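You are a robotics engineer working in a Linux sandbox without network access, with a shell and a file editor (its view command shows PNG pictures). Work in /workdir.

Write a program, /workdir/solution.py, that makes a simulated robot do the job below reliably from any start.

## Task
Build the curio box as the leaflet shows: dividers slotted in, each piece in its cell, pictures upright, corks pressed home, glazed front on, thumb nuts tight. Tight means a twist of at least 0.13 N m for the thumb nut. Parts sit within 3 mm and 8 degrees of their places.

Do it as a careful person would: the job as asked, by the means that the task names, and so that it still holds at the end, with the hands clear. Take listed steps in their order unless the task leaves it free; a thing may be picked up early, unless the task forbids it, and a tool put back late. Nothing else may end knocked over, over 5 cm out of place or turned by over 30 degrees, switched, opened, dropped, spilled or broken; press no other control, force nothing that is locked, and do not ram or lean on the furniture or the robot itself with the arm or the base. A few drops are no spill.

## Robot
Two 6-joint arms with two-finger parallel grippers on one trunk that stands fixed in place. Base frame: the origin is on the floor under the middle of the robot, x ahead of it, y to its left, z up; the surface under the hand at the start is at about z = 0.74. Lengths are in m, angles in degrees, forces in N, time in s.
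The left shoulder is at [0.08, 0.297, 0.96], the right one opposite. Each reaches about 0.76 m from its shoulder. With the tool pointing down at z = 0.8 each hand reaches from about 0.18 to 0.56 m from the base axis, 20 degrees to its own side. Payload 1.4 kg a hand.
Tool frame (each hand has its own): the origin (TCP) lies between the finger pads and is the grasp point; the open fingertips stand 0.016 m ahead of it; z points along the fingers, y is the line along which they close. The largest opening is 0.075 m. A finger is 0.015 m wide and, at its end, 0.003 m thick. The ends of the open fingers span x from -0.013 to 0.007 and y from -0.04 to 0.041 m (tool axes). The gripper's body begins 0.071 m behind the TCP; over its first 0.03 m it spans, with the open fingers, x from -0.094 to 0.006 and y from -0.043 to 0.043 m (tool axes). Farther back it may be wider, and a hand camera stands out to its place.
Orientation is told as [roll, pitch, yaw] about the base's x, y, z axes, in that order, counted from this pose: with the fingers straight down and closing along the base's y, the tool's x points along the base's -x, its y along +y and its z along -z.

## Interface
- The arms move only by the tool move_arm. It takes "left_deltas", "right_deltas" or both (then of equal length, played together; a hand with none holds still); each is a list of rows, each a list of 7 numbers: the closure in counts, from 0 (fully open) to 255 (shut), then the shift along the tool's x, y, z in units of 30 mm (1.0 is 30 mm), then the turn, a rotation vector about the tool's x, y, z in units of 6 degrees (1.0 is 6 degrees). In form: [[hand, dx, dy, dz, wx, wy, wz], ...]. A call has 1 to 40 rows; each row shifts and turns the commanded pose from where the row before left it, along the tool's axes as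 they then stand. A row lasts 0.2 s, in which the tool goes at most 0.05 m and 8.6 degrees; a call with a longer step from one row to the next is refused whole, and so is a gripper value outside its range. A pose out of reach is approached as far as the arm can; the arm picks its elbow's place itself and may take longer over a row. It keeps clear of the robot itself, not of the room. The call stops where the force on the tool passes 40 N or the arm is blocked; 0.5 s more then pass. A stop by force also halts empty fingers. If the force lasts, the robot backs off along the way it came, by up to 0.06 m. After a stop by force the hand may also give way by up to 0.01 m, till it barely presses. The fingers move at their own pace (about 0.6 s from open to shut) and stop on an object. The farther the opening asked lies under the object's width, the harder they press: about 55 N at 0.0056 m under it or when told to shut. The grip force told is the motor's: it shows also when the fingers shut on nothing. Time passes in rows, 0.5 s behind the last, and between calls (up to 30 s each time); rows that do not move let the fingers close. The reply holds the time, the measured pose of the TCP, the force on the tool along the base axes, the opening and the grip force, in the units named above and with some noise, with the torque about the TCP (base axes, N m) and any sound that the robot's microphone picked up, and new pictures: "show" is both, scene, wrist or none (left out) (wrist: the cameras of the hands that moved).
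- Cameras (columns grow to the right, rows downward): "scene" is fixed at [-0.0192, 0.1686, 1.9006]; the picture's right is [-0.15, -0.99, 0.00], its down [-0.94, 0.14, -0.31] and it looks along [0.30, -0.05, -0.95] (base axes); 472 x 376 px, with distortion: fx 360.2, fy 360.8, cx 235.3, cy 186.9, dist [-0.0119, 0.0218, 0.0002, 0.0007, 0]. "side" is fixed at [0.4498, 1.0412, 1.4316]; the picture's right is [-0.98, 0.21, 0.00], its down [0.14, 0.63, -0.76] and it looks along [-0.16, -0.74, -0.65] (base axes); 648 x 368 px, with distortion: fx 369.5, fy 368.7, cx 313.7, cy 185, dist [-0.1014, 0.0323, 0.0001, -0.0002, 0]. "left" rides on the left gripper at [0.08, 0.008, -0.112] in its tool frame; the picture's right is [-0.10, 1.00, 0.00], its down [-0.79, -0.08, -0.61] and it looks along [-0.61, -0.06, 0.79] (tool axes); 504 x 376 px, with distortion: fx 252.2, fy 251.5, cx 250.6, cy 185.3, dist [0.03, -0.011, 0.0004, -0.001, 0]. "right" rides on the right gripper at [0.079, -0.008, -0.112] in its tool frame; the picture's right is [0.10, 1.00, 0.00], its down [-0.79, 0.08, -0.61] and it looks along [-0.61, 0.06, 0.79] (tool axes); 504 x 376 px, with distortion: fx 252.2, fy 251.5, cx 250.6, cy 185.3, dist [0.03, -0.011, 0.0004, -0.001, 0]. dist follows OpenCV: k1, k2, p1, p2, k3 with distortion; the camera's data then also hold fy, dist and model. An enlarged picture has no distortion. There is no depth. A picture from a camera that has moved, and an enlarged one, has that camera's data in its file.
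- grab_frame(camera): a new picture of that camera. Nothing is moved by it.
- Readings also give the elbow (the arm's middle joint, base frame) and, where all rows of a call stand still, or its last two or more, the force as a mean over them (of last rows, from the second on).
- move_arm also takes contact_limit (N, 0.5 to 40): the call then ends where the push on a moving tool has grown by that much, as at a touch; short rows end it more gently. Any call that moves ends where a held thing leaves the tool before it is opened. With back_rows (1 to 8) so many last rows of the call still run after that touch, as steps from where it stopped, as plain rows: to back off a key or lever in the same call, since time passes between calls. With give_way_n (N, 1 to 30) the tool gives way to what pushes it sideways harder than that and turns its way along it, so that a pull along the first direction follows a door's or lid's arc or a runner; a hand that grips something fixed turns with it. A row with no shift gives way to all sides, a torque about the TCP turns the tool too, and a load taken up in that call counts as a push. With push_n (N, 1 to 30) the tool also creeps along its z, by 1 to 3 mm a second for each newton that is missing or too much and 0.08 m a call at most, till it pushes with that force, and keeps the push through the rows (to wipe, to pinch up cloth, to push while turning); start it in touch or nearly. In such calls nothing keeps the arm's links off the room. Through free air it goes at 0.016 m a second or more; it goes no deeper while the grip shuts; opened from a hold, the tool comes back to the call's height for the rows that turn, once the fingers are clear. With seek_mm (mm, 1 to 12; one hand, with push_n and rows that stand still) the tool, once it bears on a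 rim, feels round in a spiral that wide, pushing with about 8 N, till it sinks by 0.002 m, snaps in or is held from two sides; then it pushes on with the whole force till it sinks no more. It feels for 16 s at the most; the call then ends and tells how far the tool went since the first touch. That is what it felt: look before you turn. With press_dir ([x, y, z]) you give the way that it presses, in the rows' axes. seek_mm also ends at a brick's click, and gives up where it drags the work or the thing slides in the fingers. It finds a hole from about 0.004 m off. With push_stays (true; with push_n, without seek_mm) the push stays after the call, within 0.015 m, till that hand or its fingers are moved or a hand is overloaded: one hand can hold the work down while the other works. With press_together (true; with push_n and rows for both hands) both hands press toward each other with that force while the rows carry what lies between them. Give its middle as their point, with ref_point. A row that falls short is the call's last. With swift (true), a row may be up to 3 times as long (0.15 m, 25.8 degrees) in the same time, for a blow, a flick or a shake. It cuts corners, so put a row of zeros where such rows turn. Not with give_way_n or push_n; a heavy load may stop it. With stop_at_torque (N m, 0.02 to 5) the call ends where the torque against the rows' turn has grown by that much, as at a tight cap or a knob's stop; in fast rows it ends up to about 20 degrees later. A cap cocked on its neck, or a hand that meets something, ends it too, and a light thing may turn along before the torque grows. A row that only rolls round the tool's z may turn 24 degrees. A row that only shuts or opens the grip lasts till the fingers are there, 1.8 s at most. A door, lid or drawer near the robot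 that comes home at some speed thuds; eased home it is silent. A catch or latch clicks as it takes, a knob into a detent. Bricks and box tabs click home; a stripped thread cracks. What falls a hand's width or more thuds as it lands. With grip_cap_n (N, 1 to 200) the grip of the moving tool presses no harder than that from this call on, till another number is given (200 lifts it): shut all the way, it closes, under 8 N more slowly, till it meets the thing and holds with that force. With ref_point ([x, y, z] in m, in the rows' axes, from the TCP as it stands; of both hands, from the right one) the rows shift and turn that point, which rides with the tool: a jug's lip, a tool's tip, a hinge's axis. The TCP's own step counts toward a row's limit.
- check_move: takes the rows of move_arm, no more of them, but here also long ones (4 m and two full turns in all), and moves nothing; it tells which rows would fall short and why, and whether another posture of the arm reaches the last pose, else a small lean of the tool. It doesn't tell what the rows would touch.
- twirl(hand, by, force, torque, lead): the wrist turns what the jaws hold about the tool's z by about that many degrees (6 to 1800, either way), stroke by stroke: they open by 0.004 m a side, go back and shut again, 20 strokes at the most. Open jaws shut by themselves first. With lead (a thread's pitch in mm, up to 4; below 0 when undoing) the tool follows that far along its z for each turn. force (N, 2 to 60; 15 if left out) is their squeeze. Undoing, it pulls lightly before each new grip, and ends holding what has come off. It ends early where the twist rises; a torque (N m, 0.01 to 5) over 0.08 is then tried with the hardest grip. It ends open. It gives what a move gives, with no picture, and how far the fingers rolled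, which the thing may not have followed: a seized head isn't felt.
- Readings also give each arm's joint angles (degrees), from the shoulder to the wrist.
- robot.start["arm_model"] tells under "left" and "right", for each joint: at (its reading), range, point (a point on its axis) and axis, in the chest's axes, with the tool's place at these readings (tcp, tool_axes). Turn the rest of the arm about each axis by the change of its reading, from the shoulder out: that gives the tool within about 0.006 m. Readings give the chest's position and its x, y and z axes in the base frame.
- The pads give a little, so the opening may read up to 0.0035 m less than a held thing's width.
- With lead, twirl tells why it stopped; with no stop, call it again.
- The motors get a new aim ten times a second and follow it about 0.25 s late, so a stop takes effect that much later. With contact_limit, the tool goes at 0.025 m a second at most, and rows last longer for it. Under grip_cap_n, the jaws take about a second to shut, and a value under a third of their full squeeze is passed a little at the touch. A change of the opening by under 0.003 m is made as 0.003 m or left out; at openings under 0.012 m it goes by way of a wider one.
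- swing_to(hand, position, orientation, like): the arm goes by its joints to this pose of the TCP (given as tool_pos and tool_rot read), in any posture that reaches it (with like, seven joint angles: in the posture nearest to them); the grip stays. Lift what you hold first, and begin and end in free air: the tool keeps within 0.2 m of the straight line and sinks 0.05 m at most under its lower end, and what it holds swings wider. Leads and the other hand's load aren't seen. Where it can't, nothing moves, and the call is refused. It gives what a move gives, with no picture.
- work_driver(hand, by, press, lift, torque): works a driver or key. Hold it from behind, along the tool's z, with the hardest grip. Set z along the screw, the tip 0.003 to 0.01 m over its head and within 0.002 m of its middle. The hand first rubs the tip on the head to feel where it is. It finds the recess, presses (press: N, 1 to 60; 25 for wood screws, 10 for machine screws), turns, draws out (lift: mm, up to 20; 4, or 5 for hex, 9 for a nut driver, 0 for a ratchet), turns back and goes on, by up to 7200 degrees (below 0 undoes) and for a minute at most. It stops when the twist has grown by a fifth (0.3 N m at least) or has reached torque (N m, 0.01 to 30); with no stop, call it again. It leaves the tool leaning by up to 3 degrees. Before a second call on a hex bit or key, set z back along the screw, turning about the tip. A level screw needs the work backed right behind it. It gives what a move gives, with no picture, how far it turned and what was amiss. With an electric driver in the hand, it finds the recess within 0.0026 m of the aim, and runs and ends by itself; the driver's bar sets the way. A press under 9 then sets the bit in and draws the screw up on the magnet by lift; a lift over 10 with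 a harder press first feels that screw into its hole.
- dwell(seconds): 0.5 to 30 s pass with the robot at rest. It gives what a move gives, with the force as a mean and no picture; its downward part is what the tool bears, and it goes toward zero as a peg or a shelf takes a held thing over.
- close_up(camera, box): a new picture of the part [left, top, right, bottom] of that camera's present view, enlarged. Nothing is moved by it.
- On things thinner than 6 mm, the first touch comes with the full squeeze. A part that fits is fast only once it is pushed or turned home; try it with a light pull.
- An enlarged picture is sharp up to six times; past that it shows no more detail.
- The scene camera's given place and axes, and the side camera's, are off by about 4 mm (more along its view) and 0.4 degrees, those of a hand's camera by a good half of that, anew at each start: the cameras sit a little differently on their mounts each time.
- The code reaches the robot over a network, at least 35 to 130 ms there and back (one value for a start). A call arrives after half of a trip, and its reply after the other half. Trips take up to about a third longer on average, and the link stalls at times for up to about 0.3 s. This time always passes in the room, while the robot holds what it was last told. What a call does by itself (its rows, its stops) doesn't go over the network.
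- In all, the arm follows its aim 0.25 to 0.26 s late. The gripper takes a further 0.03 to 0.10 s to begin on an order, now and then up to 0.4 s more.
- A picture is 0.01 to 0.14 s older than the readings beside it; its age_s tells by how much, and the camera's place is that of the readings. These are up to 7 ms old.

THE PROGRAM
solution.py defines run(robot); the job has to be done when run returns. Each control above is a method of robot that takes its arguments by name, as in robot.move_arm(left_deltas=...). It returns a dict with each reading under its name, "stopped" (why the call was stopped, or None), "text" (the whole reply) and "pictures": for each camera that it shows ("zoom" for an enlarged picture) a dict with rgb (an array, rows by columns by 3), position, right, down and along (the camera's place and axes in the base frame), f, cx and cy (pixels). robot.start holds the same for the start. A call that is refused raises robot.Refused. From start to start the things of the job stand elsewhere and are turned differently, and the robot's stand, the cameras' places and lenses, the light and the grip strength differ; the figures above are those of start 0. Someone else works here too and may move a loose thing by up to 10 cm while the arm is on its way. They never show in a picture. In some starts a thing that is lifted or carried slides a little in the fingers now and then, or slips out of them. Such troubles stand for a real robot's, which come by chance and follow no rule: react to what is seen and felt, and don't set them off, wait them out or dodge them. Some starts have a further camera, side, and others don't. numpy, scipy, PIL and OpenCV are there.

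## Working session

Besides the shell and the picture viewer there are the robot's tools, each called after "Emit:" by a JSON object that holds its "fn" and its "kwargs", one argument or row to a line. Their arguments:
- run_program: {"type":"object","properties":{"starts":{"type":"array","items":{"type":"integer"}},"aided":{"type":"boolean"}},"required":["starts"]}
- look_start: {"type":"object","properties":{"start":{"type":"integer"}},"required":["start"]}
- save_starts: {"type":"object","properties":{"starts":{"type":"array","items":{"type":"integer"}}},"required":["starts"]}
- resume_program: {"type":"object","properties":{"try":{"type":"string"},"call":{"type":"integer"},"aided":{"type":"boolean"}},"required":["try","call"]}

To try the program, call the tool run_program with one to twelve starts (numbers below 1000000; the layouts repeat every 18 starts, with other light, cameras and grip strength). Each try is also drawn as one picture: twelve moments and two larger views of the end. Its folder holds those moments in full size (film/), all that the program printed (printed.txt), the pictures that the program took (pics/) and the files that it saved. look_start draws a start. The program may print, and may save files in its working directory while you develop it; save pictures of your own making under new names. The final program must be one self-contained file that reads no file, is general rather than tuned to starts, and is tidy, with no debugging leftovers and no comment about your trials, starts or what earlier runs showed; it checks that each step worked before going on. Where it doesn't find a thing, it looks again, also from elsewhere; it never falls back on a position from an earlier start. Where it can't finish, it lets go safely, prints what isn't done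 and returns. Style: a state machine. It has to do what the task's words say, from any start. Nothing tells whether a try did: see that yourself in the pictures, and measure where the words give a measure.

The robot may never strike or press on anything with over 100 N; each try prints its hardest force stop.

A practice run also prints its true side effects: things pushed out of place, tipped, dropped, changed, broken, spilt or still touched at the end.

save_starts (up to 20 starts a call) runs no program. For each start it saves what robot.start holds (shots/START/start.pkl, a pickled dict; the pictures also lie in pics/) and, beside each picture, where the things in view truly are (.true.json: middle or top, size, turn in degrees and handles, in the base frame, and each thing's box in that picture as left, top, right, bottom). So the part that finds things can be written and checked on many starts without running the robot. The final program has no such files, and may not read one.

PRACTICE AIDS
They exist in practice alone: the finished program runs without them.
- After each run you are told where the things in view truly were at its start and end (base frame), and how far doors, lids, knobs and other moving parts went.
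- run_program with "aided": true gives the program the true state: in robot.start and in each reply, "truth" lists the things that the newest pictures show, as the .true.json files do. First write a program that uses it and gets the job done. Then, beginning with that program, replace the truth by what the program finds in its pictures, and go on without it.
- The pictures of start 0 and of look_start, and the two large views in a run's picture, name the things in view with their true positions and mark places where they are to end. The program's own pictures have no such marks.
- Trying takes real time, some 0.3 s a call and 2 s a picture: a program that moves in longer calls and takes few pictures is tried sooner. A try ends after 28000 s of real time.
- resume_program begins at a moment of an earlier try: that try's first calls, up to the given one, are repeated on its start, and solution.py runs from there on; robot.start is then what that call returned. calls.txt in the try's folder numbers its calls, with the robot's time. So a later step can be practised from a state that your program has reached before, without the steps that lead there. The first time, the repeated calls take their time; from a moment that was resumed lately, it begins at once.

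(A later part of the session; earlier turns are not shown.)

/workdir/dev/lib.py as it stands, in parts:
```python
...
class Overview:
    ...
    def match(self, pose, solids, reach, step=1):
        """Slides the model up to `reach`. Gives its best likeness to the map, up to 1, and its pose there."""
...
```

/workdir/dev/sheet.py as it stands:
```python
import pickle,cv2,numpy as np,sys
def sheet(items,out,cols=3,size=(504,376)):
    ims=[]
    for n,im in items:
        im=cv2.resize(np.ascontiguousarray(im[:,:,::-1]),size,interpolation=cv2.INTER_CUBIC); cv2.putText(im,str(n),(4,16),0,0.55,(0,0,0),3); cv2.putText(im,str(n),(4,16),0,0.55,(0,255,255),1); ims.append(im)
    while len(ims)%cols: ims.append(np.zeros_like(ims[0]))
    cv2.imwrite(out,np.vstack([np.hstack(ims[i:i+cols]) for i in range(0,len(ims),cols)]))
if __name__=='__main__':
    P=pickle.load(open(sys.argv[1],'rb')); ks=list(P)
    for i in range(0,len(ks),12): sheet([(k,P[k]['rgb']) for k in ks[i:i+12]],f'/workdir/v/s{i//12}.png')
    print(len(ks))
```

```bash
cd /workdir; grep -v -e kept -e "head pan" runs/050_start57/log.txt | cut -c1-200 | sed -n 1,140p
```

```text
== survey long divider call 0 t 0 cpu 0 mem 105
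find_case 0.85 0.81 [0.0 -2.3 -2.3 | 0.0 0.0 -1.7] [0.0 -2.3 -2.3 | 0.0 0.0 -1.7]
leaflet ((0.82 186 [590.9 -10.0]) (1.00 175 [588.7 56.7]) (0.72 133 [589.1 78.6]))
assign 15 () [0.7 0.8 0.9]
== calibrate long divider call 13 t 8 cpu 3 mem 233
  view 0 0.89 655 [-6.3 -12.8 -1.9 | 1.5 -2.0 -2.1]
    surprise 0.70
  fingers 0.59 [-0.6 -2.3 -0.2 | -0.0 -0.0 0.0]
  view 1 0.79 603 [-1.5 -2.4 2.3 | -0.8 0.2 0.4]
    surprise 0.61
  fingers 0.73 [-0.9 -0.9 -0.5 | -0.0 -0.0 0.0]
    surprise 0.32
  view 2 0.88 504 [0.1 -1.3 1.2 | -0.2 -0.5 0.0]
    surprise 0.67
  fingers 0.87 [0.0 -0.3 0.2 | -0.0 0.0 0.0]
    surprise 0.18
  view 3 0.82 472 [-0.2 0.2 1.1 | 0.1 -0.2 0.1]
    surprise 0.48
  fingers 0.73 [0.0 -0.1 -0.0 | -0.0 -0.0 0.0]
    surprise 0.05
  view 4 0.86 570 [0.6 -0.8 -0.7 | 0.0 0.2 0.3]
    surprise 0.95
  fingers 0.64 [0.0 0.1 -0.1 | -0.0 -0.0 0.0]
    surprise 0.06
  view 5 0.85 549 [-0.0 -1.0 -0.8 | 0.2 0.0 -0.2]
    surprise 0.89
  fingers 0.57 [-0.2 0.1 0.2 | 0.0 -0.0 0.0]
  view 6 0.79 408 [0.7 1.9 1.3 | -0.3 0.0 -0.0]
    surprise 1.68
  fingers 0.59 [-0.1 -0.0 0.2 | -0.0 -0.0 -0.0]
  view 0 0.87 749 [-2.2 2.5 -3.2 | -0.4 -1.5 -1.0]
    surprise 0.24
  fingers 0.56 [3.0 -0.6 -1.3 | 0.0 -0.0 -0.0]
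  view 1 0.87 457 [0.1 -1.4 3.1 | 0.2 -0.0 -0.0]
    surprise 0.63
  fingers 0.50 [2.7 -0.2 -1.7 | -0.0 -0.0 0.0]
  view 2 0.88 571 [2.2 -2.4 2.6 | -0.2 -0.3 -0.2]
    surprise 0.88
  fingers 0.82 [0.9 0.8 -1.7 | -0.0 -0.0 0.0]
    surprise 0.76
  view 3 0.82 457 [0.0 0.7 -0.3 | -0.2 0.1 0.0]
    surprise 0.46
  fingers 0.78 [0.4 0.5 -0.7 | -0.0 -0.0 0.0]
    surprise 0.43
  view 4 0.81 625 [1.1 1.1 -1.4 | -0.1 0.2 -0.0]
    surprise 1.08
  fingers 0.65 [0.1 0.4 -0.1 | -0.0 -0.0 0.0]
    surprise 0.12
  view 5 0.87 574 [0.5 -0.2 -0.8 | 0.2 -0.2 0.1]
    surprise 0.81
  fingers 0.85 [0.1 0.3 -0.2 | -0.0 -0.0 0.0]
    surprise 0.18
  view 6 0.81 493 [-0.3 0.7 -1.0 | -0.0 0.0 0.1]
    surprise 0.76
  fingers 0.57 [0.1 0.2 -0.1 | -0.0 -0.0 0.0]
calibrated [5.1 -0.9 0.0 | 0.0 0.0 0.3] [-10.9 -8.4 3.8 34.1 -27.4 18.5 0.3 0.5 8.1 8.5 1.3 -0.8 11.1 2.4 3.0 -1.3 -0.4 -1.1 -1.0 -1.4] [-4.1 1.3 13.4 18.4 -6.0 18.5 0.5 0.6 4.7 7.1 -0.9 5.7 -8.3 -13.
== choose long divider call 46 t 91 cpu 6 mem 233
  route [641.7 -340.8] None
  shift (2.65 [15.0 6.9 0.0 | 0.0 0.0 24.0] 0.00)
== approach short divider call 47 t 91 cpu 10 mem 233
  rack (0.86) 324 [4.6 0.8 1.2 | 0.0 -0.0 -0.2] home [4.6 0.8 1.2 | 0.0 -0.0 -0.2]
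  hover 1.00 74 [0.0 -0.1 0.2 | 0.0 0.0 -0.1]
== shift short divider call 50 t 101 cpu 11 mem 233
  at grip [-2.2 -0.5 -0.4 | 0.3 0.0 0.0] [-9.7 -0.6 1.4]
  shut 2.10 56.00 [-1.8 0.3 -2.0 | -0.0 -0.1 0.0] [0.5 -1.0 -0.5]
  rack truth (([645.0 -341.0 22.0] 0) ([611.0 -261.0 22.0] 0) ([611.0 -421.0 22.0] 0) ([577.0 -342.0 22.0] 0))
  shifted [-0.3 0.9 -2.8 | -0.1 0.1 0.5] [-0.5 2.3 2.1] 2.10 (([650.0 -337.0 22.0] 0) ([589.0 -274.0 22.0] 0) ([647.0 -423.0 22.0] 0) ([587.0 -362.0 23.0] 1))
  rack (0.43 0.64) 283 [2.8 1.7 1.3 | 0.0 -0.0 -2.4] home [15.5 10.2 1.3 | 0.0 -0.0 21.4]
  rack truth (([650.0 -337.0 22.0] 0) ([589.0 -274.0 22.0] 0) ([647.0 -423.0 22.0] 0) ([585.0 -363.0 23.0] 6))
== choose short divider call 71 t 120 cpu 11 mem 233
  route [649.5 -343.9] (8.06 insert right 48.00 -8.17 4.00 [450.6 36.5])
== approach long divider call 72 t 120 cpu 11 mem 233
  rack (0.77) 359 [-1.2 -1.2 2.7 | -0.0 0.0 0.1] home [14.8 8.7 3.9 | -0.0 0.0 21.4]
  hover 0.90 106 [0.0 0.1 -0.1 | -0.0 0.0 -0.2]
== grip long divider call 75 t 124 cpu 11 mem 233
  at grip [-0.7 0.2 -0.8 | -0.0 -0.2 0.1] [0.0 0.2 0.8]
  shut 2.10 55.90 [0.6 -0.8 0.5 | 0.2 -0.2 -0.1] [-3.0 -0.3 -0.5]
  rack (0.90) 188 [-13.1 2.2 3.7 | -0.0 -0.0 -0.8] home [1.8 5.9 7.7 | -0.1 -0.0 20.6]
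== insert long divider call 81 t 131 cpu 11 mem 233
  over [-0.5 1.1 0.6 | -0.2 -0.0 -0.2] (0.84 382)
helper 38 0.84
  large 0.94 288 [4.4 0.2 -1.6 | 0.1 -0.7 -0.1]
  look [-5.4 -2.2 73.9 | -0.1 -0.3 -0.8] (0.77 643) [-0.1 -0.3 0.9]
  large 0.85 355 [0.4 0.1 0.4 | -0.0 -0.1 0.0]
  look [-0.8 -2.1 55.2 | -0.1 -1.6 -0.3] (0.83 517) [1.5 0.3 1.0]
  large 0.81 352 [-0.2 -0.0 0.1 | -0.0 -0.0 0.1]
  look [-0.9 0.7 42.1 | -0.2 -1.2 0.1] (0.84 501) [-0.1 -0.3 1.0]
  large 0.82 352 [-0.0 -0.0 -0.1 | -0.0 -0.0 0.0]
  look [0.5 -0.4 43.9 | 0.1 -1.4 0.2] (0.83 493) [-0.8 -0.6 0.9]
  large 0.79 351 [0.0 -0.0 -0.1 | 0.0 -0.0 -0.0]
  look [0.6 -0.4 43.1 | 0.1 -1.4 0.0] (0.81 491) [0.0 -0.9 0.2]
  large 0.81 349 [-0.2 -0.0 0.1 | -0.0 0.0 -0.0]
  look [-1.1 1.6 40.3 | 0.5 -0.9 0.0] (0.82 495) [-1.6 -0.7 2.1]
  large 0.82 352 [0.2 -0.0 -0.0 | -0.0 0.0 0.1]
  look [1.6 -1.4 45.0 | -0.4 -1.6 -0.1] (0.81 489) [-0.6 -0.5 0.8]
  large 0.83 352 [-0.0 0.0 0.0 | -0.0 -0.1 -0.0]
  look [1.5 -0.9 44.5 | 0.1 -1.6 0.1] (0.80 492) [1.3 0.2 0.8]
  large 0.82 352 [0.1 0.0 -0.1 | 0.0 0.0 -0.0]
  look [-0.7 -0.7 43.6 | -0.2 -1.3 -0.1] (0.81 503) [-0.1 -0.5 0.8]
  large 0.82 350 [-0.1 -0.0 -0.2 | 0.1 0.1 -0.1]
  look [-0.3 0.2 33.8 | -0.1 -1.2 -0.1] (0.79 462) [-0.6 0.4 0.3]
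  large 0.90 345 [-0.0 -0.0 -0.2 | -0.0 0.0 0.0]
  look [-0.6 0.5 27.5 | -0.1 -1.1 -0.0] (0.81 449) [-0.1 -0.3 1.2]
  large 0.90 338 [0.2 -0.0 -0.3 | -0.1 -0.0 -0.0]
  look [-0.9 0.3 16.8 | 0.0 0.2 -0.2] (0.78 391) [-1.8 -1.6 0.5]
  large 0.94 329 [-0.3 -0.0 0.3 | -0.1 0.0 0.1]
  look [0.1 0.3 6.2 | -0.0 0.2 -0.1] (0.77 337) [1.2 -0.4 0.2]
  large 0.93 245 [-0.0 -0.1 -0.1 | 0.1 0.0 -0.1]
  look [0.2 -0.1 0.4 | -0.2 0.2 -0.0] (0.80 337) [-1.1 -2.8 3.7]
  large 0.92 272 [-0.1 -0.0 0.2 | -0.1 0.0 0.1]
  look [0.4 -0.3 0.1 | -0.0 0.0 -0.0] (0.81 328) [-2.3 -2.6 7.2]
== check long divider call 147 t 183 cpu 20 mem 233
  offset 0.84 69 [-0.0 0.2 0.4 | -0.0 0.3 0.2] (0.83 506)
  true ([-1.0 -0.1 24.0] tilt 0 yaw -180.00 (0.75 0.78) case [0.2 2.4 0.0 | 0.0 0.0 0.4])
== choose long divider call 148 t 183 cpu 20 mem 233
  route [585.1 -268.0] (5.69 insert right 30.00 -38.00 0.00 [458.9 100.0])
  route [642.1 -417.5] (7.95 insert right 40.00 -39.57 4.00 [458.9 100.0])
  route [581.8 -354.9] (5.09 insert right 30.00 -38.00 0.00 [458.9 100.0])
== approach short divider call 149 t 183 cpu 21 mem 233
  rack (0.77) 207 [0.8 -5.3 2.1 | 0.0 0.0 0.2] home [4.4 1.2 9.8 | -0.1 -0.0 20.8]
  hover 0.98 65 [-0.0 -0.2 -0.0 | 0.0 0.0 0.4]
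== grip short divider call 153 t 195 cpu 21 mem 233
  at grip [-1.0 0.0 -0.1 | -0.0 -0.2 -0.1] [-2.5 0.6 -0.3]
  shut 1.80 56.00 [-1.6 1.8 -0.1 | -0.4 -0.2 0.3] [-0.2 -0.4 0.8]
  rack (0.79) 182 [-2.6 0.5 -0.5 | -0.0 0.0 0.4] home [1.8 0.7 9.3 | -0.1 0.0 21.1]
== insert short divider call 162 t 204 cpu 21 mem 233
  over [-1.1 -0.5 0.8 | 0.2 0.1 0.1] (0.88 683)
helper 11 0.84
  large 0.31 137 [-1.2 -0.4 -0.4 | 0.0 11.6 -0.1]
  look [-1.8 1.8 75.5 | -0.1 0.0 0.2] (0.77 436) [0.1 -0.7 -0.1]
  large 0.37 142 [0.9 -0.4 0.3 | -0.0 -0.4 0.0]
  look [0.0 -0.9 50.8 | 0.1 -2.2 -0.1] (0.76 368) [1.6 0.8 0.2]
  large 0.41 161 [7.1 -0.6 -3.9 | -0.1 0.8 -0.1]
  look [-7.6 1.2 48.0 | 0.4 -2.5 0.1] (0.75 352) [1.1 0.2 0.9]
  large 0.36 124 [-2.4 -0.2 -1.0 | -0.0 5.9 -0.1]
  look [-0.9 -0.1 42.4 | -0.0 -2.4 0.2] (0.79 321) [-2.1 -4.0 0.0]
  large 0.40 167 [-3.6 -0.3 -2.4 | -0.1 0.2 -0.0]
  look [2.4 0.6 47.1 | 0.1 -2.3 0.1] (0.77 324) [-0.3 -2.9 0.0]
  large 0.44 131 [6.5 0.4 -8.1 | 0.8 9.2 0.0]
  look [-14.5 -0.8 41.8 | -0.6 6.3 -0.7] (0.77 329) [-1.0 -1.8 0.2]
```

```bash
cd /workdir/dev; ls ../runs/050_start57/k | head -30; cat t87.py; cat show.py; python3 t87.py 050_start57:162:3 2>&1 | tail -20
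```

```text
0169_large.jpg
0169_large.pkl
0173_large.jpg
0173_large.pkl
0177_large.jpg
0177_large.pkl
0181_large.jpg
0181_large.pkl
0185_large.jpg
0185_large.pkl
0189_large.jpg
0189_large.pkl
0193_large.jpg
0193_large.pkl
0197_large.jpg
0197_large.pkl
0201_large.jpg
0201_large.pkl
0205_large.jpg
0205_large.pkl
0209_large.jpg
0209_large.pkl
0213_large.jpg
0213_large.pkl
0217_large.jpg
0217_large.pkl
0222_large.jpg
0222_large.pkl
0226_large.jpg
0226_large.pkl
from t85 import *
ims=[]
for a in sys.argv[1:]:
    run,call,n=a.split(':'); call=int(call)
    for ins,rel,fits in replay(run,call,first_pic(run,call),int(n)): print(lib._fmt(rel),DEV['fit'].score)
    f=DEV['fit']; ims.append(np.hstack([overlay(f,v,2) for v in f.views]))
cv2.imwrite('/workdir/v/a.png',np.vstack(ims)[...,::-1])
import sys,glob,cv2,os; sys.path.insert(0,'/workdir/dev')
from sheet import sheet
run=sys.argv[1]; items=[]
for pat in sys.argv[2:]:
    fs=sorted(glob.glob(f'/workdir/runs/{run}/k/{pat}*.jpg')) or sorted(glob.glob(f'/workdir/runs/{run}/{pat}'))
    items+=[(os.path.basename(f)[:-4],cv2.imread(f)[...,::-1]) for f in fs]
print(len(items)); sheet(items[:12],'/workdir/v/a.png',cols=min(3,len(items)) if len(items)!=4 else 2)
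[-1.8 1.9 75.5 | -0.1 0.0 0.2] 0.38271604938271603
[0.0 -0.9 50.7 | 0.1 -2.2 -0.1] 0.37142857142857144
[-2.8 1.1 47.1 | 0.3 -1.3 0.0] 0.41509433962264153
```

View /workdir/v/a.png

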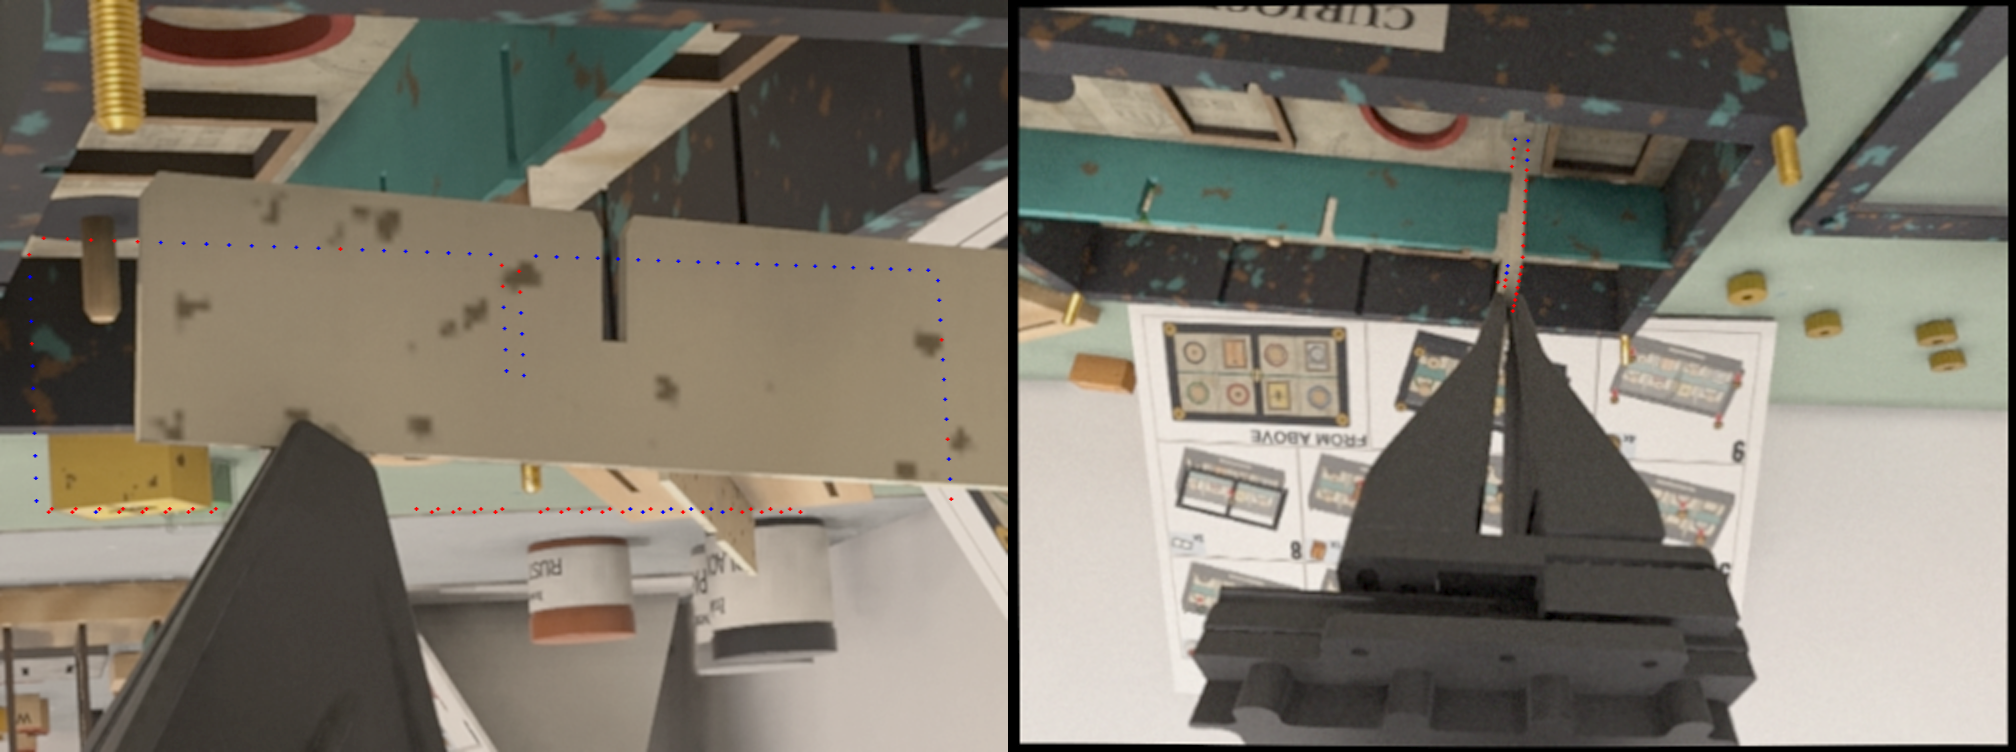

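```bash
cd /workdir; grep -v -e kept -e "head pan" runs/050_start66/log.txt | cut -c1-170 | awk '/== approach watch/{f=1} f{print; n++} n>75{exit}'
```

```text
== approach watch block call 806 t 820 cpu 75 mem 259
  locate watch block {watch block: 0.72, bee block: -0.03, fish block: 0.16} [1.8 1.2 0.0 | 0.0 0.0 0.0]
  read {watch block: 0.88, bee block: 0.29, fish block: 0.29} [-4.5 -0.1 0.0 | 0.0 0.0 0.0]
  hover 0.42 66 [3.9 -1.5 -0.0 | 0.0 0.0 0.1]
  close 0.51 116 [-3.7 0.7 0.3 | 0.0 -0.0 0.3]
== grip watch block call 811 t 829 cpu 75 mem 259
  at grip [0.1 -0.9 1.3 | 0.0 -0.0 -0.3] [0.5 1.0 -0.2]
  shut 39.10 35.30 [0.6 -1.5 1.9 | 0.1 -0.0 0.0] [-0.2 0.6 0.1]
  held 1.00 91 [0.8 -0.3 -1.7 | 0.1 -0.6 -0.2] ideal [0.2 -0.3 -3.6 | 0.1 -0.5 -0.2]
  held 1.00 91 [0.3 -0.0 -0.0 | -0.0 -0.2 -0.1] ideal [0.5 -0.4 -3.6 | 0.1 -0.7 -0.4]
== put_down watch block call 822 t 837 cpu 75 mem 259
  down [0.6 -1.0 0.8 | -0.1 0.1 0.0] [-2.1 -0.8 3.9]
== choose watch block call 832 t 850 cpu 75 mem 259
  route [420.0 -61.1] (3.26 insert left 20.00 -0.00 0.00 [452.7 229.9])
== approach watch block call 833 t 850 cpu 76 mem 259
  locate watch block {watch block: 0.67, bee block: 0.06, fish block: 0.25} [0.0 0.0 0.0 | 0.0 0.0 0.0]
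  read {watch block: 0.90, bee block: 0.42, fish block: 0.47} [0.0 -1.3 0.0 | 0.0 0.0 0.0]
  hover 0.45 56 [2.0 2.4 0.1 | -0.0 -0.0 0.3]
  close 0.80 111 [-2.0 -0.2 -1.6 | -0.0 -0.0 -0.2]
== grip watch block call 839 t 862 cpu 76 mem 259
  at grip [0.6 0.4 -1.2 | 0.2 -0.1 -0.1] [1.7 -0.5 -1.1]
  shut 29.30 36.40 [-0.2 0.5 -0.8 | -0.0 -0.2 -0.1] [1.8 -2.0 0.6]
  held 0.98 81 [1.5 -0.3 -2.4 | 0.2 -0.1 -0.1] ideal [1.7 -0.3 -1.6 | 0.2 0.1 -0.1]
  held 0.99 81 [-0.1 0.2 -0.1 | 0.1 0.0 0.1] ideal [1.6 -0.0 -1.8 | 0.3 0.1 0.0]
== insert watch block call 850 t 870 cpu 76 mem 259
  over [0.1 1.4 -0.5 | -0.3 -0.1 -0.1] (0.79 667)
  in hand 0.91 [0.1 0.2 -0.2 | 0.0 0.0 0.0]
  look [2.3 0.3 61.9 | -0.6 -0.3 -0.5] (0.79 667) [1.3 -0.4 -0.7]
  look [1.1 0.4 22.4 | 0.3 -0.2 0.1] (0.83 502) [-1.7 0.0 1.6]
  look [0.9 0.9 8.9 | -0.0 -0.0 0.3] (0.80 457) [0.0 0.2 0.0]
  look [-0.6 -1.0 9.0 | -0.1 0.3 -0.2] (0.81 461) [-0.8 -0.9 1.4]
  look [-0.9 0.1 8.8 | 0.1 0.0 -0.2] (0.82 452) [2.0 -0.9 0.5]
  look [0.2 0.6 9.1 | 0.1 -0.1 -0.1] (0.80 464) [-0.6 0.0 0.0]
  look [0.1 -0.0 3.7 | 0.0 -0.1 -0.1] (0.80 435) [-0.4 -0.3 2.5]
  look [-0.1 0.1 3.7 | 0.1 -0.5 -0.0] (0.82 427) [-0.2 -0.8 2.5]
  look [-0.2 0.1 9.6 | -0.0 -0.0 -0.2] (0.82 462) [-0.8 -0.7 0.6]
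  look [1.5 -0.6 10.8 | -0.3 0.1 0.3] (0.79 462) [-1.1 0.4 0.4]
  look [1.5 -0.7 9.1 | -0.0 0.0 -0.2] (0.82 458) [-1.3 -0.7 -0.5]
  look [1.4 0.5 9.6 | 0.4 -0.1 0.2] (0.80 463) [0.3 -0.4 0.3]
  look [0.2 0.6 9.5 | 0.0 0.0 -0.2] (0.80 459) [0.3 -0.1 1.5]
  look [0.1 -0.1 3.7 | -0.0 -0.0 -0.2] (0.80 433) [-0.9 -1.1 3.7]
  look [0.1 0.2 3.6 | -0.1 -0.3 -0.2] (0.81 431) [-2.2 0.4 2.1]
  look [-1.1 0.5 8.8 | -0.2 0.1 -0.2] (0.81 452) [0.3 -0.1 -0.8]
  look [-0.4 0.3 5.2 | -0.2 -0.2 -0.3] (0.79 442) [0.0 -0.8 1.5]
  look [-0.4 -0.3 3.5 | -0.1 -0.5 -0.3] (0.81 427) [0.0 -0.3 2.6]
  look [-0.3 0.2 9.6 | 0.1 -0.1 -0.1] (0.81 459) [-0.3 -0.7 0.7]
  look [-0.0 -0.7 8.5 | 0.0 0.2 0.1] (0.81 458) [-0.8 -0.5 -0.5]
  look [-0.0 -0.2 3.8 | 0.1 0.2 0.0] (0.79 430) [-3.5 0.2 2.7]
  look [-0.0 0.0 3.6 | 0.2 -0.3 -0.1] (0.82 431) [-1.1 -0.2 5.2]
  look [0.2 0.3 8.0 | -0.2 -0.0 -0.1] (0.81 455) [0.5 -1.1 0.3]
  look [-0.1 0.2 3.5 | -0.3 -0.0 -0.1] (0.80 428) [-0.4 -0.1 3.1]
  look [-0.1 0.3 3.5 | -0.2 -0.3 -0.1] (0.79 433) [0.3 -0.8 1.7]
  look [1.2 1.2 8.4 | -0.2 -0.1 -0.2] (0.82 453) [0.1 -0.4 -1.0]
  look [2.8 0.1 9.4 | 0.1 0.0 0.2] (0.82 457) [0.5 0.3 0.3]
  look [1.9 0.2 10.4 | 0.1 0.1 -0.3] (0.82 467) [2.4 -1.0 1.1]
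  look [0.7 0.2 3.7 | 0.0 0.3 -0.2] (0.81 432) [-0.4 -0.3 3.9]
  look [0.7 0.3 3.6 | 0.1 -0.1 -0.1] (0.80 434) [0.9 -0.4 3.2]
  look [-1.2 -0.3 11.3 | 0.1 -0.0 -0.0] (0.82 467) [-0.4 0.0 -0.5]
  look [-0.4 -0.1 3.6 | 0.2 -0.3 -0.1] (0.80 429) [1.1 -0.8 5.0]
  look [-0.8 -0.3 4.0 | 0.2 -0.6 -0.2] (0.81 421) [-2.0 -0.3 3.1]
TROUBLE watch block it doesn't go in
== recover watch block call 925 t 950 cpu 85 mem 259
find_case 0.77 0.73 [1.9 -2.1 -0.0 | -0.0 0.0 0.1] [-0.1 -0.2 -0.0 | -0.0 0.0 0.1]
== insert watch block call 929 t 955 cpu 86 mem 259
  over [0.5 -0.4 -0.1 | -0.2 -0.0 0.1] (0.78 677)
  in hand 0.65 [2.3 -0.0 2.0 | 0.0 0.7 0.0]
  look [-0.1 1.7 62.2 | -0.7 -0.5 0.1] (0.78 677) [0.1 0.8 0.1]
  look [2.1 -0.8 18.7 | 0.1 -0.3 0.2] (0.84 499) [-0.8 0.9 0.5]
  look [-0.6 0.6 11.5 | 0.4 0.3 -0.1] (0.81 477) [1.2 -1.1 0.7]
  look [-0.4 1.5 5.6 | 0.4 0.3 -0.1] (0.79 456) [0.2 0.6 5.1]
  look [-0.4 1.9 5.6 | 0.5 -0.1 -0.2] (0.80 458) [-2.2 -0.5 3.6]
  look [-0.0 2.2 12.6 | 0.2 0.2 0.1] (0.81 484) [-0.1 -0.4 0.4]
  look [0.8 -0.4 11.2 | 0.2 -0.1 -0.0] (0.81 479) [0.7 -0.3 0.6]
  look [0.8 -0.2 5.4 | 0.2 -0.1 -0.0] (0.80 457) [-1.5 0.3 5.7]
  look [0.7 0.3 5.4 | 0.3 -0.4 -0.2] (0.80 459) [-1.9 -0.7 4.5]
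  look [-1.5 -1.6 9.0 | -0.2 -0.1 -0.3] (0.79 464) [1.3 -0.8 1.5]
```

```bash
cd /workdir; cat dev/t88.py; python3 dev/t88.py 050; cat dev/t85.py dev/t84.py dev/replay.py
```

```text
import re,glob,sys,collections,numpy as np
S=collections.defaultdict(list)
for d in sorted(sum((glob.glob(f'/workdir/runs/{r}*') for r in sys.argv[1:]),[])):
    B=open(d+'/log.txt').read().split('\n== ')
    for b,nx in zip(B,B[1:]):
        h=re.match(r'approach (.*?) call (\d+)',b)
        if not h or 'divider' in h.group(1): continue
        g=lambda k,t: (re.findall(k+r' ([\d.]+)',t) or [np.nan])
        S[h.group(1) if 'jar' in h.group(1) or 'block' in h.group(1) else h.group(1).split()[-1]].append((float(g('hover',b)[0]),float(g('close',b)[0]),float(g('held',nx)[-1]),d[-11:]+':'+h.group(2)))
for k,v in S.items():
    a=np.array([x[:3] for x in v]); print(k,len(v),*[np.nanpercentile(a[:,i],[5,20,50]).round(2) for i in range(3)])
    print('    ',' '.join('%s(%.2f %.2f %.2f)'%(x[3],*x[:3]) for x in v if x[1]<.6 or x[2]<.55))
blue jar 13 [0.37 0.47 0.63] [0.6  0.8  0.86] [0.82 0.83 0.87]
     050_start67:304(0.30 0.40 0.85)
red jar 11 [0.57 0.6  0.69] [0.76 0.78 0.84] [0.62 0.83 0.87]
     
green jar 16 [0.24 0.45 0.54] [0.26 0.51 0.8 ] [0.36 0.72 0.86]
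     050_start58:537(0.26 0.27 nan) 050_start58:565(0.38 0.35 0.35) 050_start67:411(0.86 0.55 0.86) 050_start67:457(0.19 0.22 0.36)
cork 28 [0.57 0.66 0.78] [0.82 0.87 0.9 ] [0.56 0.69 0.77]
     050_start54:570(0.35 0.22 0.07)
reel 17 [0.67 0.73 0.83] [0.82 0.92 0.97] [0.93 0.96 0.99]
     
watch block 28 [0.13 0.41 0.48] [0.17 0.56 0.8 ] [0.88 0.99 0.99]
     050_start47:734(0.09 0.13 nan) 050_start47:740(0.16 0.19 nan) 050_start66:806(0.42 0.51 1.00)
bee block 9 [0.52 0.56 0.58] [0.75 0.9  0.98] [0.95 0.96 0.99]
     
fish block 8 [0.5  0.54 0.6 ] [0.94 0.95 0.96] [0.94 0.97 0.99]
     
front 6 [0.82 0.9  0.9 ] [nan nan nan] [nan nan nan]
     
nut 21 [0.55 0.58 0.64] [0.7  0.73 0.78] [0.65 0.73 0.76]
     050_start61:2168(0.60 0.55 nan)
from t84 import *
import re
def first_pic(run,call):
    calls=[l.split() for l in open(f'/workdir/runs/{run}/calls.txt')]
    k=sum(1 for c in calls if c and c[0].isdigit() and int(c[0])<=call and c[3] in ('grab_frame','close_up'))
    fs=sorted(int(os.path.basename(f).split('_')[0]) for f in glob.glob(f'/workdir/runs/{run}/pics/*.png')); fs=[f for f in fs if f>0]
    return fs[k+1]
def inserts(pattern):
    for d in sorted(glob.glob(f'/workdir/runs/{pattern}*')):
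        for b in open(d+'/log.txt').read().split('\n== '):
            h=re.match(r'insert (\w+) divider call (\d+)',b)
            if h and 'helper 0' not in b and b.count('  look [')>2: yield os.path.basename(d),h.group(1),int(h.group(2)),b.count('  look ['),'TROUBLE' in b
if __name__=='__main__':
  for run,kind,call,n,failed in list(inserts(sys.argv[1]))[int(sys.argv[2])::2]:
    try:
        for ins,rel,fits in replay(run,call,first_pic(run,call),min(n,4)): pass
    except Exception as e: print(run,call,'ERR',repr(e)); continue
    f=fits[-1]; b=ins.bench; pics=[v.picture for v in f.views]; holder=(ins.tool,ins.arm.hand()[1]+[CAMERA])
    sc=[TABLE,(b.case,b.marks()),holder,ins.helper.hand()]
    alt=[(Fit(pics,f.pose@at(x*MM),ins.part.solids,sc,[.004,.001,.004,.01,.05,.005],axes=ins.tool,blind=True),x) for x in (0,-7,-3.5,3.5,7)]
    g,x=max(alt,key=lambda a:a[0].score)
    z=pics[0]; c=Fit([z],b.case,b.marks(),[TABLE,holder,ins.helper.hand(),(g.pose,ins.part.bulk)],[1e-4]*3+[.01,.01,1e-3],axes=z.pose,reach=0,rounds=(8,6,4,3))
    d=untwist(inv(z.pose)@c.pose@inv(b.case)@z.pose)[3:5]*252
    print(run[-7:],kind,call,'FAIL' if failed else 'ok',round(f.score,2),'->',round(g.score,2),mmdeg(inv(f.pose)@g.pose)[:3],'zoom',round(c.score,2),c.count,d,flush=True)
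# replay the looks of an insertion: t84.py RUN_startS CALL FIRSTPIC NLOOKS [show index]
from replay import *
import lib
def replay(run,call,first,count,quiet=True):
    robot=Replay(run,first); job=Job(robot); DEV['job']=job; DEV['log']=open('/dev/null','w') if quiet else sys.stdout; CONFIG['max']=-1
    restore(job,pickle.load(open(f'/workdir/runs/{run}/ck/{call:04d}_insert.pkl','rb')))
    arm=job.route.arm; helper=job.other(arm)
    grab=robot.grab_frame
    def picture(a):
        d=grab(a.side)['pictures'][a.side]; p=Picture(d); a.reading=p.told@inv(job.calibration.mounts[a.side]); a.q=inverse(a.side,a.reading); p.pose=a.camera; return p
    for a in job.arms: a.picture=(lambda a=a: picture(a))
    helper.width=.075
    ins=Insertion(job.bench,arm,helper,job.part,job.held,job.route.end)
    fits=[]; F=lib.Fit
    class Rec(F):
        def __init__(s,*a,**k): F.__init__(s,*a,**k); fits.append(s)
    lib.Fit=Rec
    for i in range(count):
        d=picdata(robot.files[0]); p=Picture(d); arm.reading=p.told@inv(job.calibration.mounts[arm.side]); arm.q=inverse(arm.side,arm.reading)
        fits.clear(); rel=ins.look(wide=i==0)
        yield ins,rel,list(fits)
    lib.Fit=F
def overlay(fit,view,s=2,extra=()):
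    im=cv2.resize(np.ascontiguousarray(view.picture.rgb),None,fx=s,fy=s,interpolation=cv2.INTER_CUBIC)
    im=np.clip(255*(im/255.)**.7,0,255).astype(np.uint8)
    def dot(u,c): cv2.circle(im,(int(round(((u[0]+.5)*s-.5)*8)),int(round(((u[1]+.5)*s-.5)*8))),10,c,-1,cv2.LINE_AA,3)
    for u,w in zip(view.picture.pixels(apply(fit.pose,view.points)),view.weight): dot(u,(255,0,0) if w>.3 else (0,0,255))
    for pose,solids in extra:
        e=Edges(view.picture,pose,solids,[TABLE])
        for u in view.picture.pixels(apply(pose,e.points)): dot(u,(0,255,0))
    return im
if __name__=='__main__':
    run,call,first,count=sys.argv[1],*map(int,sys.argv[2:5])
    for ins,rel,fits in replay(run,call,first,count):
        print(lib._fmt(rel),[(round(f.score,2),f.count) for f in fits])
    f=fits[-1]; b=ins.bench
    ims=[overlay(f,v,2,[(b.case,b.marks())]) for v in f.views]
    cv2.imwrite('/workdir/v/a.png',np.hstack(ims)[...,::-1])
from tools import *
from PIL import Image
def picdata(f):
    d=json.load(open(f[:-4]+'.json')); d['rgb']=np.array(Image.open(f).convert('RGB')); return d
class Replay:
    def __init__(s,run,first=1):
        s.start=pickle.load(open('/workdir/shots/0/start.pkl','rb')); s.files=[f for f in sorted(glob.glob(f'/workdir/runs/{run}/pics/*.png'),key=lambda f:int(os.path.basename(f).split('_')[0])) if int(os.path.basename(f).split('_')[0])>=first]
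    def grab_frame(s,camera):
        f=s.files.pop(0); assert camera in f,f; return {'pictures':{camera:picdata(f)}}
    def close_up(s,camera,box):
        f=s.files.pop(0); assert 'zoom' in f,f; return {'pictures':{'zoom':picdata(f)}}
def surveyed(run,first=1):
    job=Job(Replay(run,first)); DEV['job']=job; DEV['log']=sys.stdout
    for a in job.arms: a.q=inverse(a.side,frame(pointing(np.sign(SHOULDER[a.side][1])*80*DEG,0),(.1,np.sign(SHOULDER[a.side][1])*.55,1)))
    return job
numpy/lib/_nanfunctions_impl.py:1406: RuntimeWarning: All-NaN slice encountered
  return _nanquantile_unchecked(
```

```bash
cd /workdir; cat > dev/t89.py <<'E'
import re,glob,sys,collections,numpy as np
S=collections.defaultdict(list)
for d in sorted(sum((glob.glob(f'/workdir/runs/{r}*') for r in sys.argv[1:]),[])):
    B=open(d+'/log.txt').read().split('\n== ')
    for b in B:
        h=re.match(r'insert (.*?) call (\d+)',b)
        if not h or 'divider' in h.group(1): continue
        L=np.array([[float(v) for v in m.replace('|','').split()] for m in re.findall(r'  look \[(.*?)\]',b)])
        if len(L)==0: continue
        name=h.group(1) if 'block' in h.group(1) else h.group(1).split()[-1]
        low=L[:,2]; dep=dict(jar=5,block=5,cork=3.8,reel=22,front=13.5,nut=3.4)[h.group(1).split()[-1]]
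        under=[round(float(z),1) for z in low if z<dep+1.5]
        S[name].append((d[-7:]+':'+h.group(2),'TROUBLE' in b,L[-1],under))
for k,v in S.items():
    a=np.array([x[2] for x in v if not x[1]]); print(k,len(v),'fail',sum(x[1] for x in v),'final',a.mean(0)[:3].round(2),a.std(0)[:3].round(2))
    for x in v:
        if len(x[3])>2: print('    ',x[0],'FAIL'*x[1],x[3][:14])
E
python3 dev/t89.py 050 049 048 047
```

```text
jar 50 fail 21 final [ 0.36 -0.11 -0.19] [0.49 0.51 0.19]
     start58:579 FAIL [3.9, 3.8, 3.9, 3.8, 3.9, 3.8, 5.9, 4.0, 3.8, 3.9, 3.7, 4.1, 3.9, 3.9]
     start58:682 FAIL [5.3, 3.9, 3.8, 3.9, 3.9, 3.9, 3.8, 3.9, 3.8, 3.9, 3.9, 3.9, 3.8, 4.2]
     start58:801 FAIL [3.9, 3.7, 4.1, 3.7, 3.9, 3.7, 3.9, 3.8, 3.9, 3.8, 3.9, 3.8, 3.9, 3.7]
     start58:922 FAIL [3.9, 3.7, 3.9, 3.7, 4.0, 3.7, 3.9, 3.8, 3.9, 3.7, 3.8, 3.8, 3.9, 3.8]
     start58:1044 FAIL [3.9, 3.8, 6.0, 3.9, 3.8, 3.9, 3.7, 4.1, 3.7, 3.8, 3.6, 3.9, 3.8, 3.8]
     start58:1153 FAIL [3.8, 3.7, 4.1, 3.7, 4.1, 3.7, 3.6, 3.9, 3.8, 3.8, 3.7, 3.8, 3.7, 6.2]
     start58:1250 FAIL [4.0, 3.8, 3.9, 3.8, 5.8, 3.8, 3.6, 3.9, 3.7, 5.9, 3.8, 3.8, 4.5, 3.8]
     start58:1381 FAIL [6.3, 3.8, 3.7, 5.9, 3.8, 3.7, 4.0, 3.8, 5.3, 4.4, 3.9, 3.8, 3.7, 3.8]
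     start58:1515 FAIL [4.0, 3.7, 3.8, 3.7, 3.8, 3.6, 3.8, 3.7, 6.1, 3.8, 3.7, 3.7, 3.7, 3.8]
     start58:1630 FAIL [6.3, 3.8, 3.6, 3.7, 3.7, 6.0, 3.9, 3.7, 3.8, 3.7, 3.8, 3.7, 3.7, 3.7]
     start59:383  [4.3, -0.1, -0.1]
     start60:335 FAIL [2.4, 2.3, 2.2, 2.1, 2.5, 2.3, 2.2, 2.2, 2.5, 2.4, 2.3, 2.2, 2.5, 2.3]
     start60:460 FAIL [2.4, 2.3, 2.2, 2.1, 2.4, 2.2, 2.1, 2.1, 2.5, 2.3, 2.3, 2.2, 2.5, 2.3]
     start60:598 FAIL [2.5, 2.3, 2.3, 2.2, 2.4, 2.4, 2.2, 2.1, 2.5, 2.4, 2.3, 2.2, 2.5, 2.4]
     start60:686 FAIL [2.5, 2.3, 2.3, 2.2, 2.4, 2.3, 2.2, 2.1, 2.4, 2.3, 2.3, 2.2, 2.5, 2.3]
     start60:823 FAIL [2.5, 2.4, 2.3, 2.2, 4.8, 2.4, 2.3, 2.2, 2.1, 2.5, 2.3, 2.3, 2.3, 2.5]
     start60:954 FAIL [2.4, 2.3, 2.2, 2.1, 2.5, 2.3, 2.3, 2.2, 2.5, 2.3, 2.3, 2.2, 2.5, 2.3]
     start60:1072 FAIL [2.5, 2.3, 2.3, 2.2, 2.4, 2.3, 2.2, 2.1, 2.4, 2.3, 2.2, 2.2, 2.4, 2.3]
     start60:1212 FAIL [2.5, 2.4, 2.3, 2.3, 2.5, 2.3, 2.2, 2.1, 2.5, 2.4, 2.3, 2.2, 2.5, 2.3]
     start60:1350 FAIL [2.3, 2.1, 2.1, 2.0, 2.2, 2.1, 2.0, 2.0, 2.2, 2.1, 2.1, 2.0, 2.2, 2.1]
     start60:1492 FAIL [2.2, 2.2, 2.0, 2.0, 2.3, 2.1, 2.0, 2.0, 2.2, 2.1, 2.0, 2.0, 2.2, 2.1]
     start60:1619 FAIL [2.2, 2.1, 2.1, 2.0, 2.3, 2.2, 2.1, 2.0, 2.2, 2.1, 2.0, 2.0, 2.2, 2.1]
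     start66:466  [5.6, -0.1, -0.1]
cork 37 fail 11 final [ 0.65  0.13 -1.67] [0.42 0.47 0.45]
     start54:529  [2.5, 2.5, -0.8, -2.1]
     start54:585 FAIL [2.3, 2.3, 2.2, 2.2, 2.3, 2.3, 2.2, 2.2, 2.2, 2.3, 2.2, 2.3, 2.3, 2.3]
     start54:656 FAIL [2.3, 2.3, 2.2, 2.2, 2.3, 2.3, 2.2, 2.2, 2.2, 2.3, 2.3, 2.3, 2.3, 2.3]
     start54:737 FAIL [2.3, 2.3, 2.3, 2.3, 2.3, 2.3, 2.2, 2.2, 2.3, 2.3, 2.3, 2.3, 2.3, 2.3]
     start54:818 FAIL [2.3, 2.3, 2.2, 2.2, 2.2, 2.4, 2.2, 2.2, 2.3, 2.3, 2.3, 2.3, 2.3, 2.3]
     start54:893 FAIL [2.2, 2.3, 2.3, 2.3, 2.2, 2.3, 2.3, 2.3, 2.3, 2.3, 2.3, 2.3, 2.3, 2.3]
     start54:968 FAIL [2.3, 2.4, 2.3, 2.3, 2.4, 2.4, 2.4, 2.4, 2.3, 2.3, 2.2, 2.3, 2.3, 2.3]
     start54:1047 FAIL [2.3, 2.4, 2.3, 2.3, 2.3, 2.3, 2.3, 2.3, 2.3, 2.4, 2.3, 2.3, 2.3, 2.3]
     start54:1114 FAIL [2.3, 2.3, 2.3, 2.3, 2.3, 2.3, 2.4, 2.4, 2.3, 2.3, 2.3, 2.3, 2.4, 2.4]
     start54:1200 FAIL [2.3, 2.4, 2.3, 2.3, 2.4, 2.4, 2.4, 2.4, 2.3, 2.4, 2.4, 2.3, 2.4, 2.4]
     start54:1267 FAIL [2.3, 2.4, 2.3, 2.3, 2.4, 2.4, 2.4, 2.3, 2.3, 2.3, 2.3, 2.3, 2.4, 2.4]
     start54:1344 FAIL [2.4, 2.4, 2.3, 2.3, 2.4, 2.4, 2.3, 2.4, 2.3, 2.4, 2.3, 2.4, 2.3, 2.4]
     start59:518  [1.7, 1.7, 1.6, 1.5, 0.9, -1.5]
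     start68:477  [5.1, -0.9, -1.6]
     start69:575  [3.0, 3.0, 2.8, 2.9, 0.7, -1.6]
reel 16 fail 0 final [0.19 0.05 0.08] [0.35 0.45 0.15]
watch block 8 fail 3 final [-0.04 -0.16 -0.22] [0.19 0.1  0.75]
     start66:850 FAIL [3.7, 3.7, 3.7, 3.6, 5.2, 3.5, 3.8, 3.6, 3.5, 3.5, 3.7, 3.6, 3.6, 4.0]
     start66:929 FAIL [5.6, 5.6, 5.4, 5.4, 5.5, 5.4, 4.1, 4.1, 5.5, 5.5]
     start66:1030 FAIL [3.2, 3.2, 3.2, 3.3, 3.3, 3.3, 3.3, 3.2, 3.3, 3.2, 3.3, 3.3, 3.2, 3.1]
bee block 5 fail 0 final [-0.04  0.1   0.04] [0.41 0.47 0.12]
fish block 5 fail 0 final [-0.22 -0.04  0.02] [0.41 0.49 0.16]
front 5 fail 0 final [ 0.72 -0.58 -0.24] [0.46 0.5  0.36]
nut 20 fail 0 final [-0.32 -0.22 -1.32] [0.97 0.68 0.5 ]
     start61:1486  [4.8, 4.8, 1.3, 1.6, -2.0]
     start61:1788  [3.1, 3.2, 3.2, 3.1, 3.2, 3.2, 2.7, 2.5, 3.2, 3.2, 3.2, 3.2, 2.3, -1.2]
     start64:1856  [3.9, 3.9, 3.9, 3.9, 3.7, 3.8, 3.8, 3.8, -0.5, -0.5]
     start66:2024  [3.9, 3.3, 3.5, 3.5, 0.9, -0.9]
     start66:2319  [2.2, 2.4, 2.3, 2.3, 1.7, -1.6]
     start68:871  [4.8, 3.1, 3.0, 3.7, 3.6, 3.3, 3.0, 3.5, 3.6, 3.6, 3.6, 3.5, 3.7, 0.2]
     start68:1610  [2.4, -0.3, -0.2]
     start68:1876  [2.1, -2.3, -1.7]
```

```bash
cd /workdir; ls runs/050_start58/pics | head -8; ls runs/050_start58; du -sh runs; df -h . | tail -1; grep -v -e kept -e "head pan" runs/050_start58/log.txt | cut -c1-200 | grep -A7 "== approach green" | head -50; grep -v -e kept -e "head pan" runs/050_start67/log.txt | cut -c1-200 | grep -A4 -e "== approach green" -e "== approach watch" | head -40
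```

```text
000_left.json
000_left.png
000_right.json
000_right.png
000_scene.json
000_scene.png
000_side.json
000_side.png
calls.txt
ck
film
film.png
k
log.txt
moves.txt
pics
printed.txt
solution.py
9.7G	runs
/dev/vda        252G   12G   70G  15% /
== approach green jar call 537 t 531 cpu 50 mem 247
  locate green jar {green jar: 0.65} [-10.5 -4.4 0.0 | 0.0 0.0 0.0]
  hover 0.26 69 [3.2 3.5 0.2 | -0.0 0.0 -0.0]
  close 0.27 169 [-0.9 -2.1 2.4 | -0.0 -0.0 0.0]
== grip green jar call 542 t 542 cpu 50 mem 247
  at grip [1.4 0.2 0.4 | -0.2 0.4 -0.1] [-2.0 1.1 0.9]
  shut 0.00 36.70 [1.2 -0.8 0.4 | -0.2 0.3 -0.2] [-0.8 -0.2 0.4]
TROUBLE green jar the jaws haven't shut on it
--
== approach green jar call 565 t 554 cpu 54 mem 258
  locate green jar {green jar: 0.67} [-6.0 -3.0 0.0 | 0.0 0.0 0.0]
  hover 0.38 66 [5.4 4.0 0.2 | -0.0 0.0 0.0]
  close 0.35 169 [1.9 0.6 1.8 | 0.0 0.0 0.0]
== grip green jar call 569 t 567 cpu 54 mem 258
  at grip [0.8 0.1 1.2 | 0.1 0.1 -0.1] [0.7 -0.1 -0.6]
  shut 26.00 39.00 [-0.5 0.8 1.6 | -0.1 0.1 -0.5] [-1.4 -0.4 -0.2]
  held 0.35 137 [1.4 -0.8 -2.8 | -0.2 -0.1 0.2] ideal [1.8 -0.8 -4.5 | -0.2 -0.1 0.2]
== approach green jar call 411 t 432 cpu 41 mem 247
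  locate green jar {green jar: 0.93} [-3.0 -1.5 0.0 | 0.0 0.0 0.0]
  hover 0.86 29 [-0.5 2.5 0.0 | -0.0 -0.0 0.0]
  close 0.55 183 [1.6 -2.7 -1.6 | -0.0 0.0 -0.0]
== grip green jar call 415 t 440 cpu 41 mem 247
--
== approach green jar call 435 t 459 cpu 42 mem 247
  locate green jar {green jar: 0.14} [10.5 -1.3 0.0 | 0.0 0.0 0.0]
== survey green jar call 439 t 471 cpu 42 mem 247
find_case 0.81 0.85 [1.2 -0.8 0.0 | -0.0 0.0 0.0] [0.1 0.1 0.0 | -0.0 0.0 0.0]
assign 13 () [0.8 0.9 0.9]
--
== approach green jar call 457 t 477 cpu 47 mem 259
  locate green jar {green jar: 0.71} [3.0 0.0 0.0 | 0.0 0.0 0.0]
  hover 0.19 53 [2.0 -2.8 0.0 | 0.0 0.0 0.0]
  close 0.22 193 [-1.6 0.2 -4.9 | 0.0 -0.0 -0.0]
== grip green jar call 461 t 489 cpu 47 mem 259
--
== approach green jar call 481 t 507 cpu 48 mem 259
  locate green jar {green jar: 0.84} [-4.5 -3.0 0.0 | 0.0 0.0 0.0]
  hover 0.47 57 [1.3 1.8 0.0 | -0.0 0.0 0.0]
  close 0.80 172 [0.1 0.6 0.5 | -0.0 0.1 0.0]
== grip green jar call 486 t 519 cpu 48 mem 259
--
== approach watch block call 741 t 794 cpu 69 mem 259
  locate watch block {watch block: 0.67, bee block: 0.01, fish block: 0.22} [-5.8 -18.3 0.0 | 0.0 0.0 0.0]
  read {watch block: 0.31, bee block: 0.49, fish block: 0.39} [-12.7 -12.7 0.0 | -0.0 -0.0 -174.0]
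== survey watch block call 745 t 801 cpu 70 mem 259
find_case 0.78 0.84 [1.2 -0.9 0.0 | -0.0 0.0 0.0] [0.0 -0.0 0.0 | -0.0 0.0 0.0]
--
== approach watch block call 808 t 901 cpu 93 mem 260
  locate watch block {watch block: 0.68, bee block: -0.01, fish block: 0.21} [-7.2 -18.8 0.0 | 0.0 0.0 0.0]
  read {watch block: 0.34, bee block: 0.49, fish block: 0.45} [-8.1 -22.7 0.0 | 0.0 0.0 6.0]
== survey watch block call 812 t 912 cpu 94 mem 260
find_case 0.78 0.84 [1.2 -0.9 0.0 | -0.0 0.0 0.0] [0.0 0.0 0.0 | -0.0 0.0 0.0]
--
== approach watch block call 875 t 1010 cpu 116 mem 260
  locate watch block {watch block: 0.68, bee block: -0.00, fish block: 0.22} [-5.8 -18.3 0.0 | 0.0 0.0 0.0]
  read {watch block: 0.33, bee block: 0.50, fish block: 0.43} [-6.8 -20.9 0.0 | 0.0 0.0 6.0]
== survey watch block call 879 t 1022 cpu 117 mem 260
```

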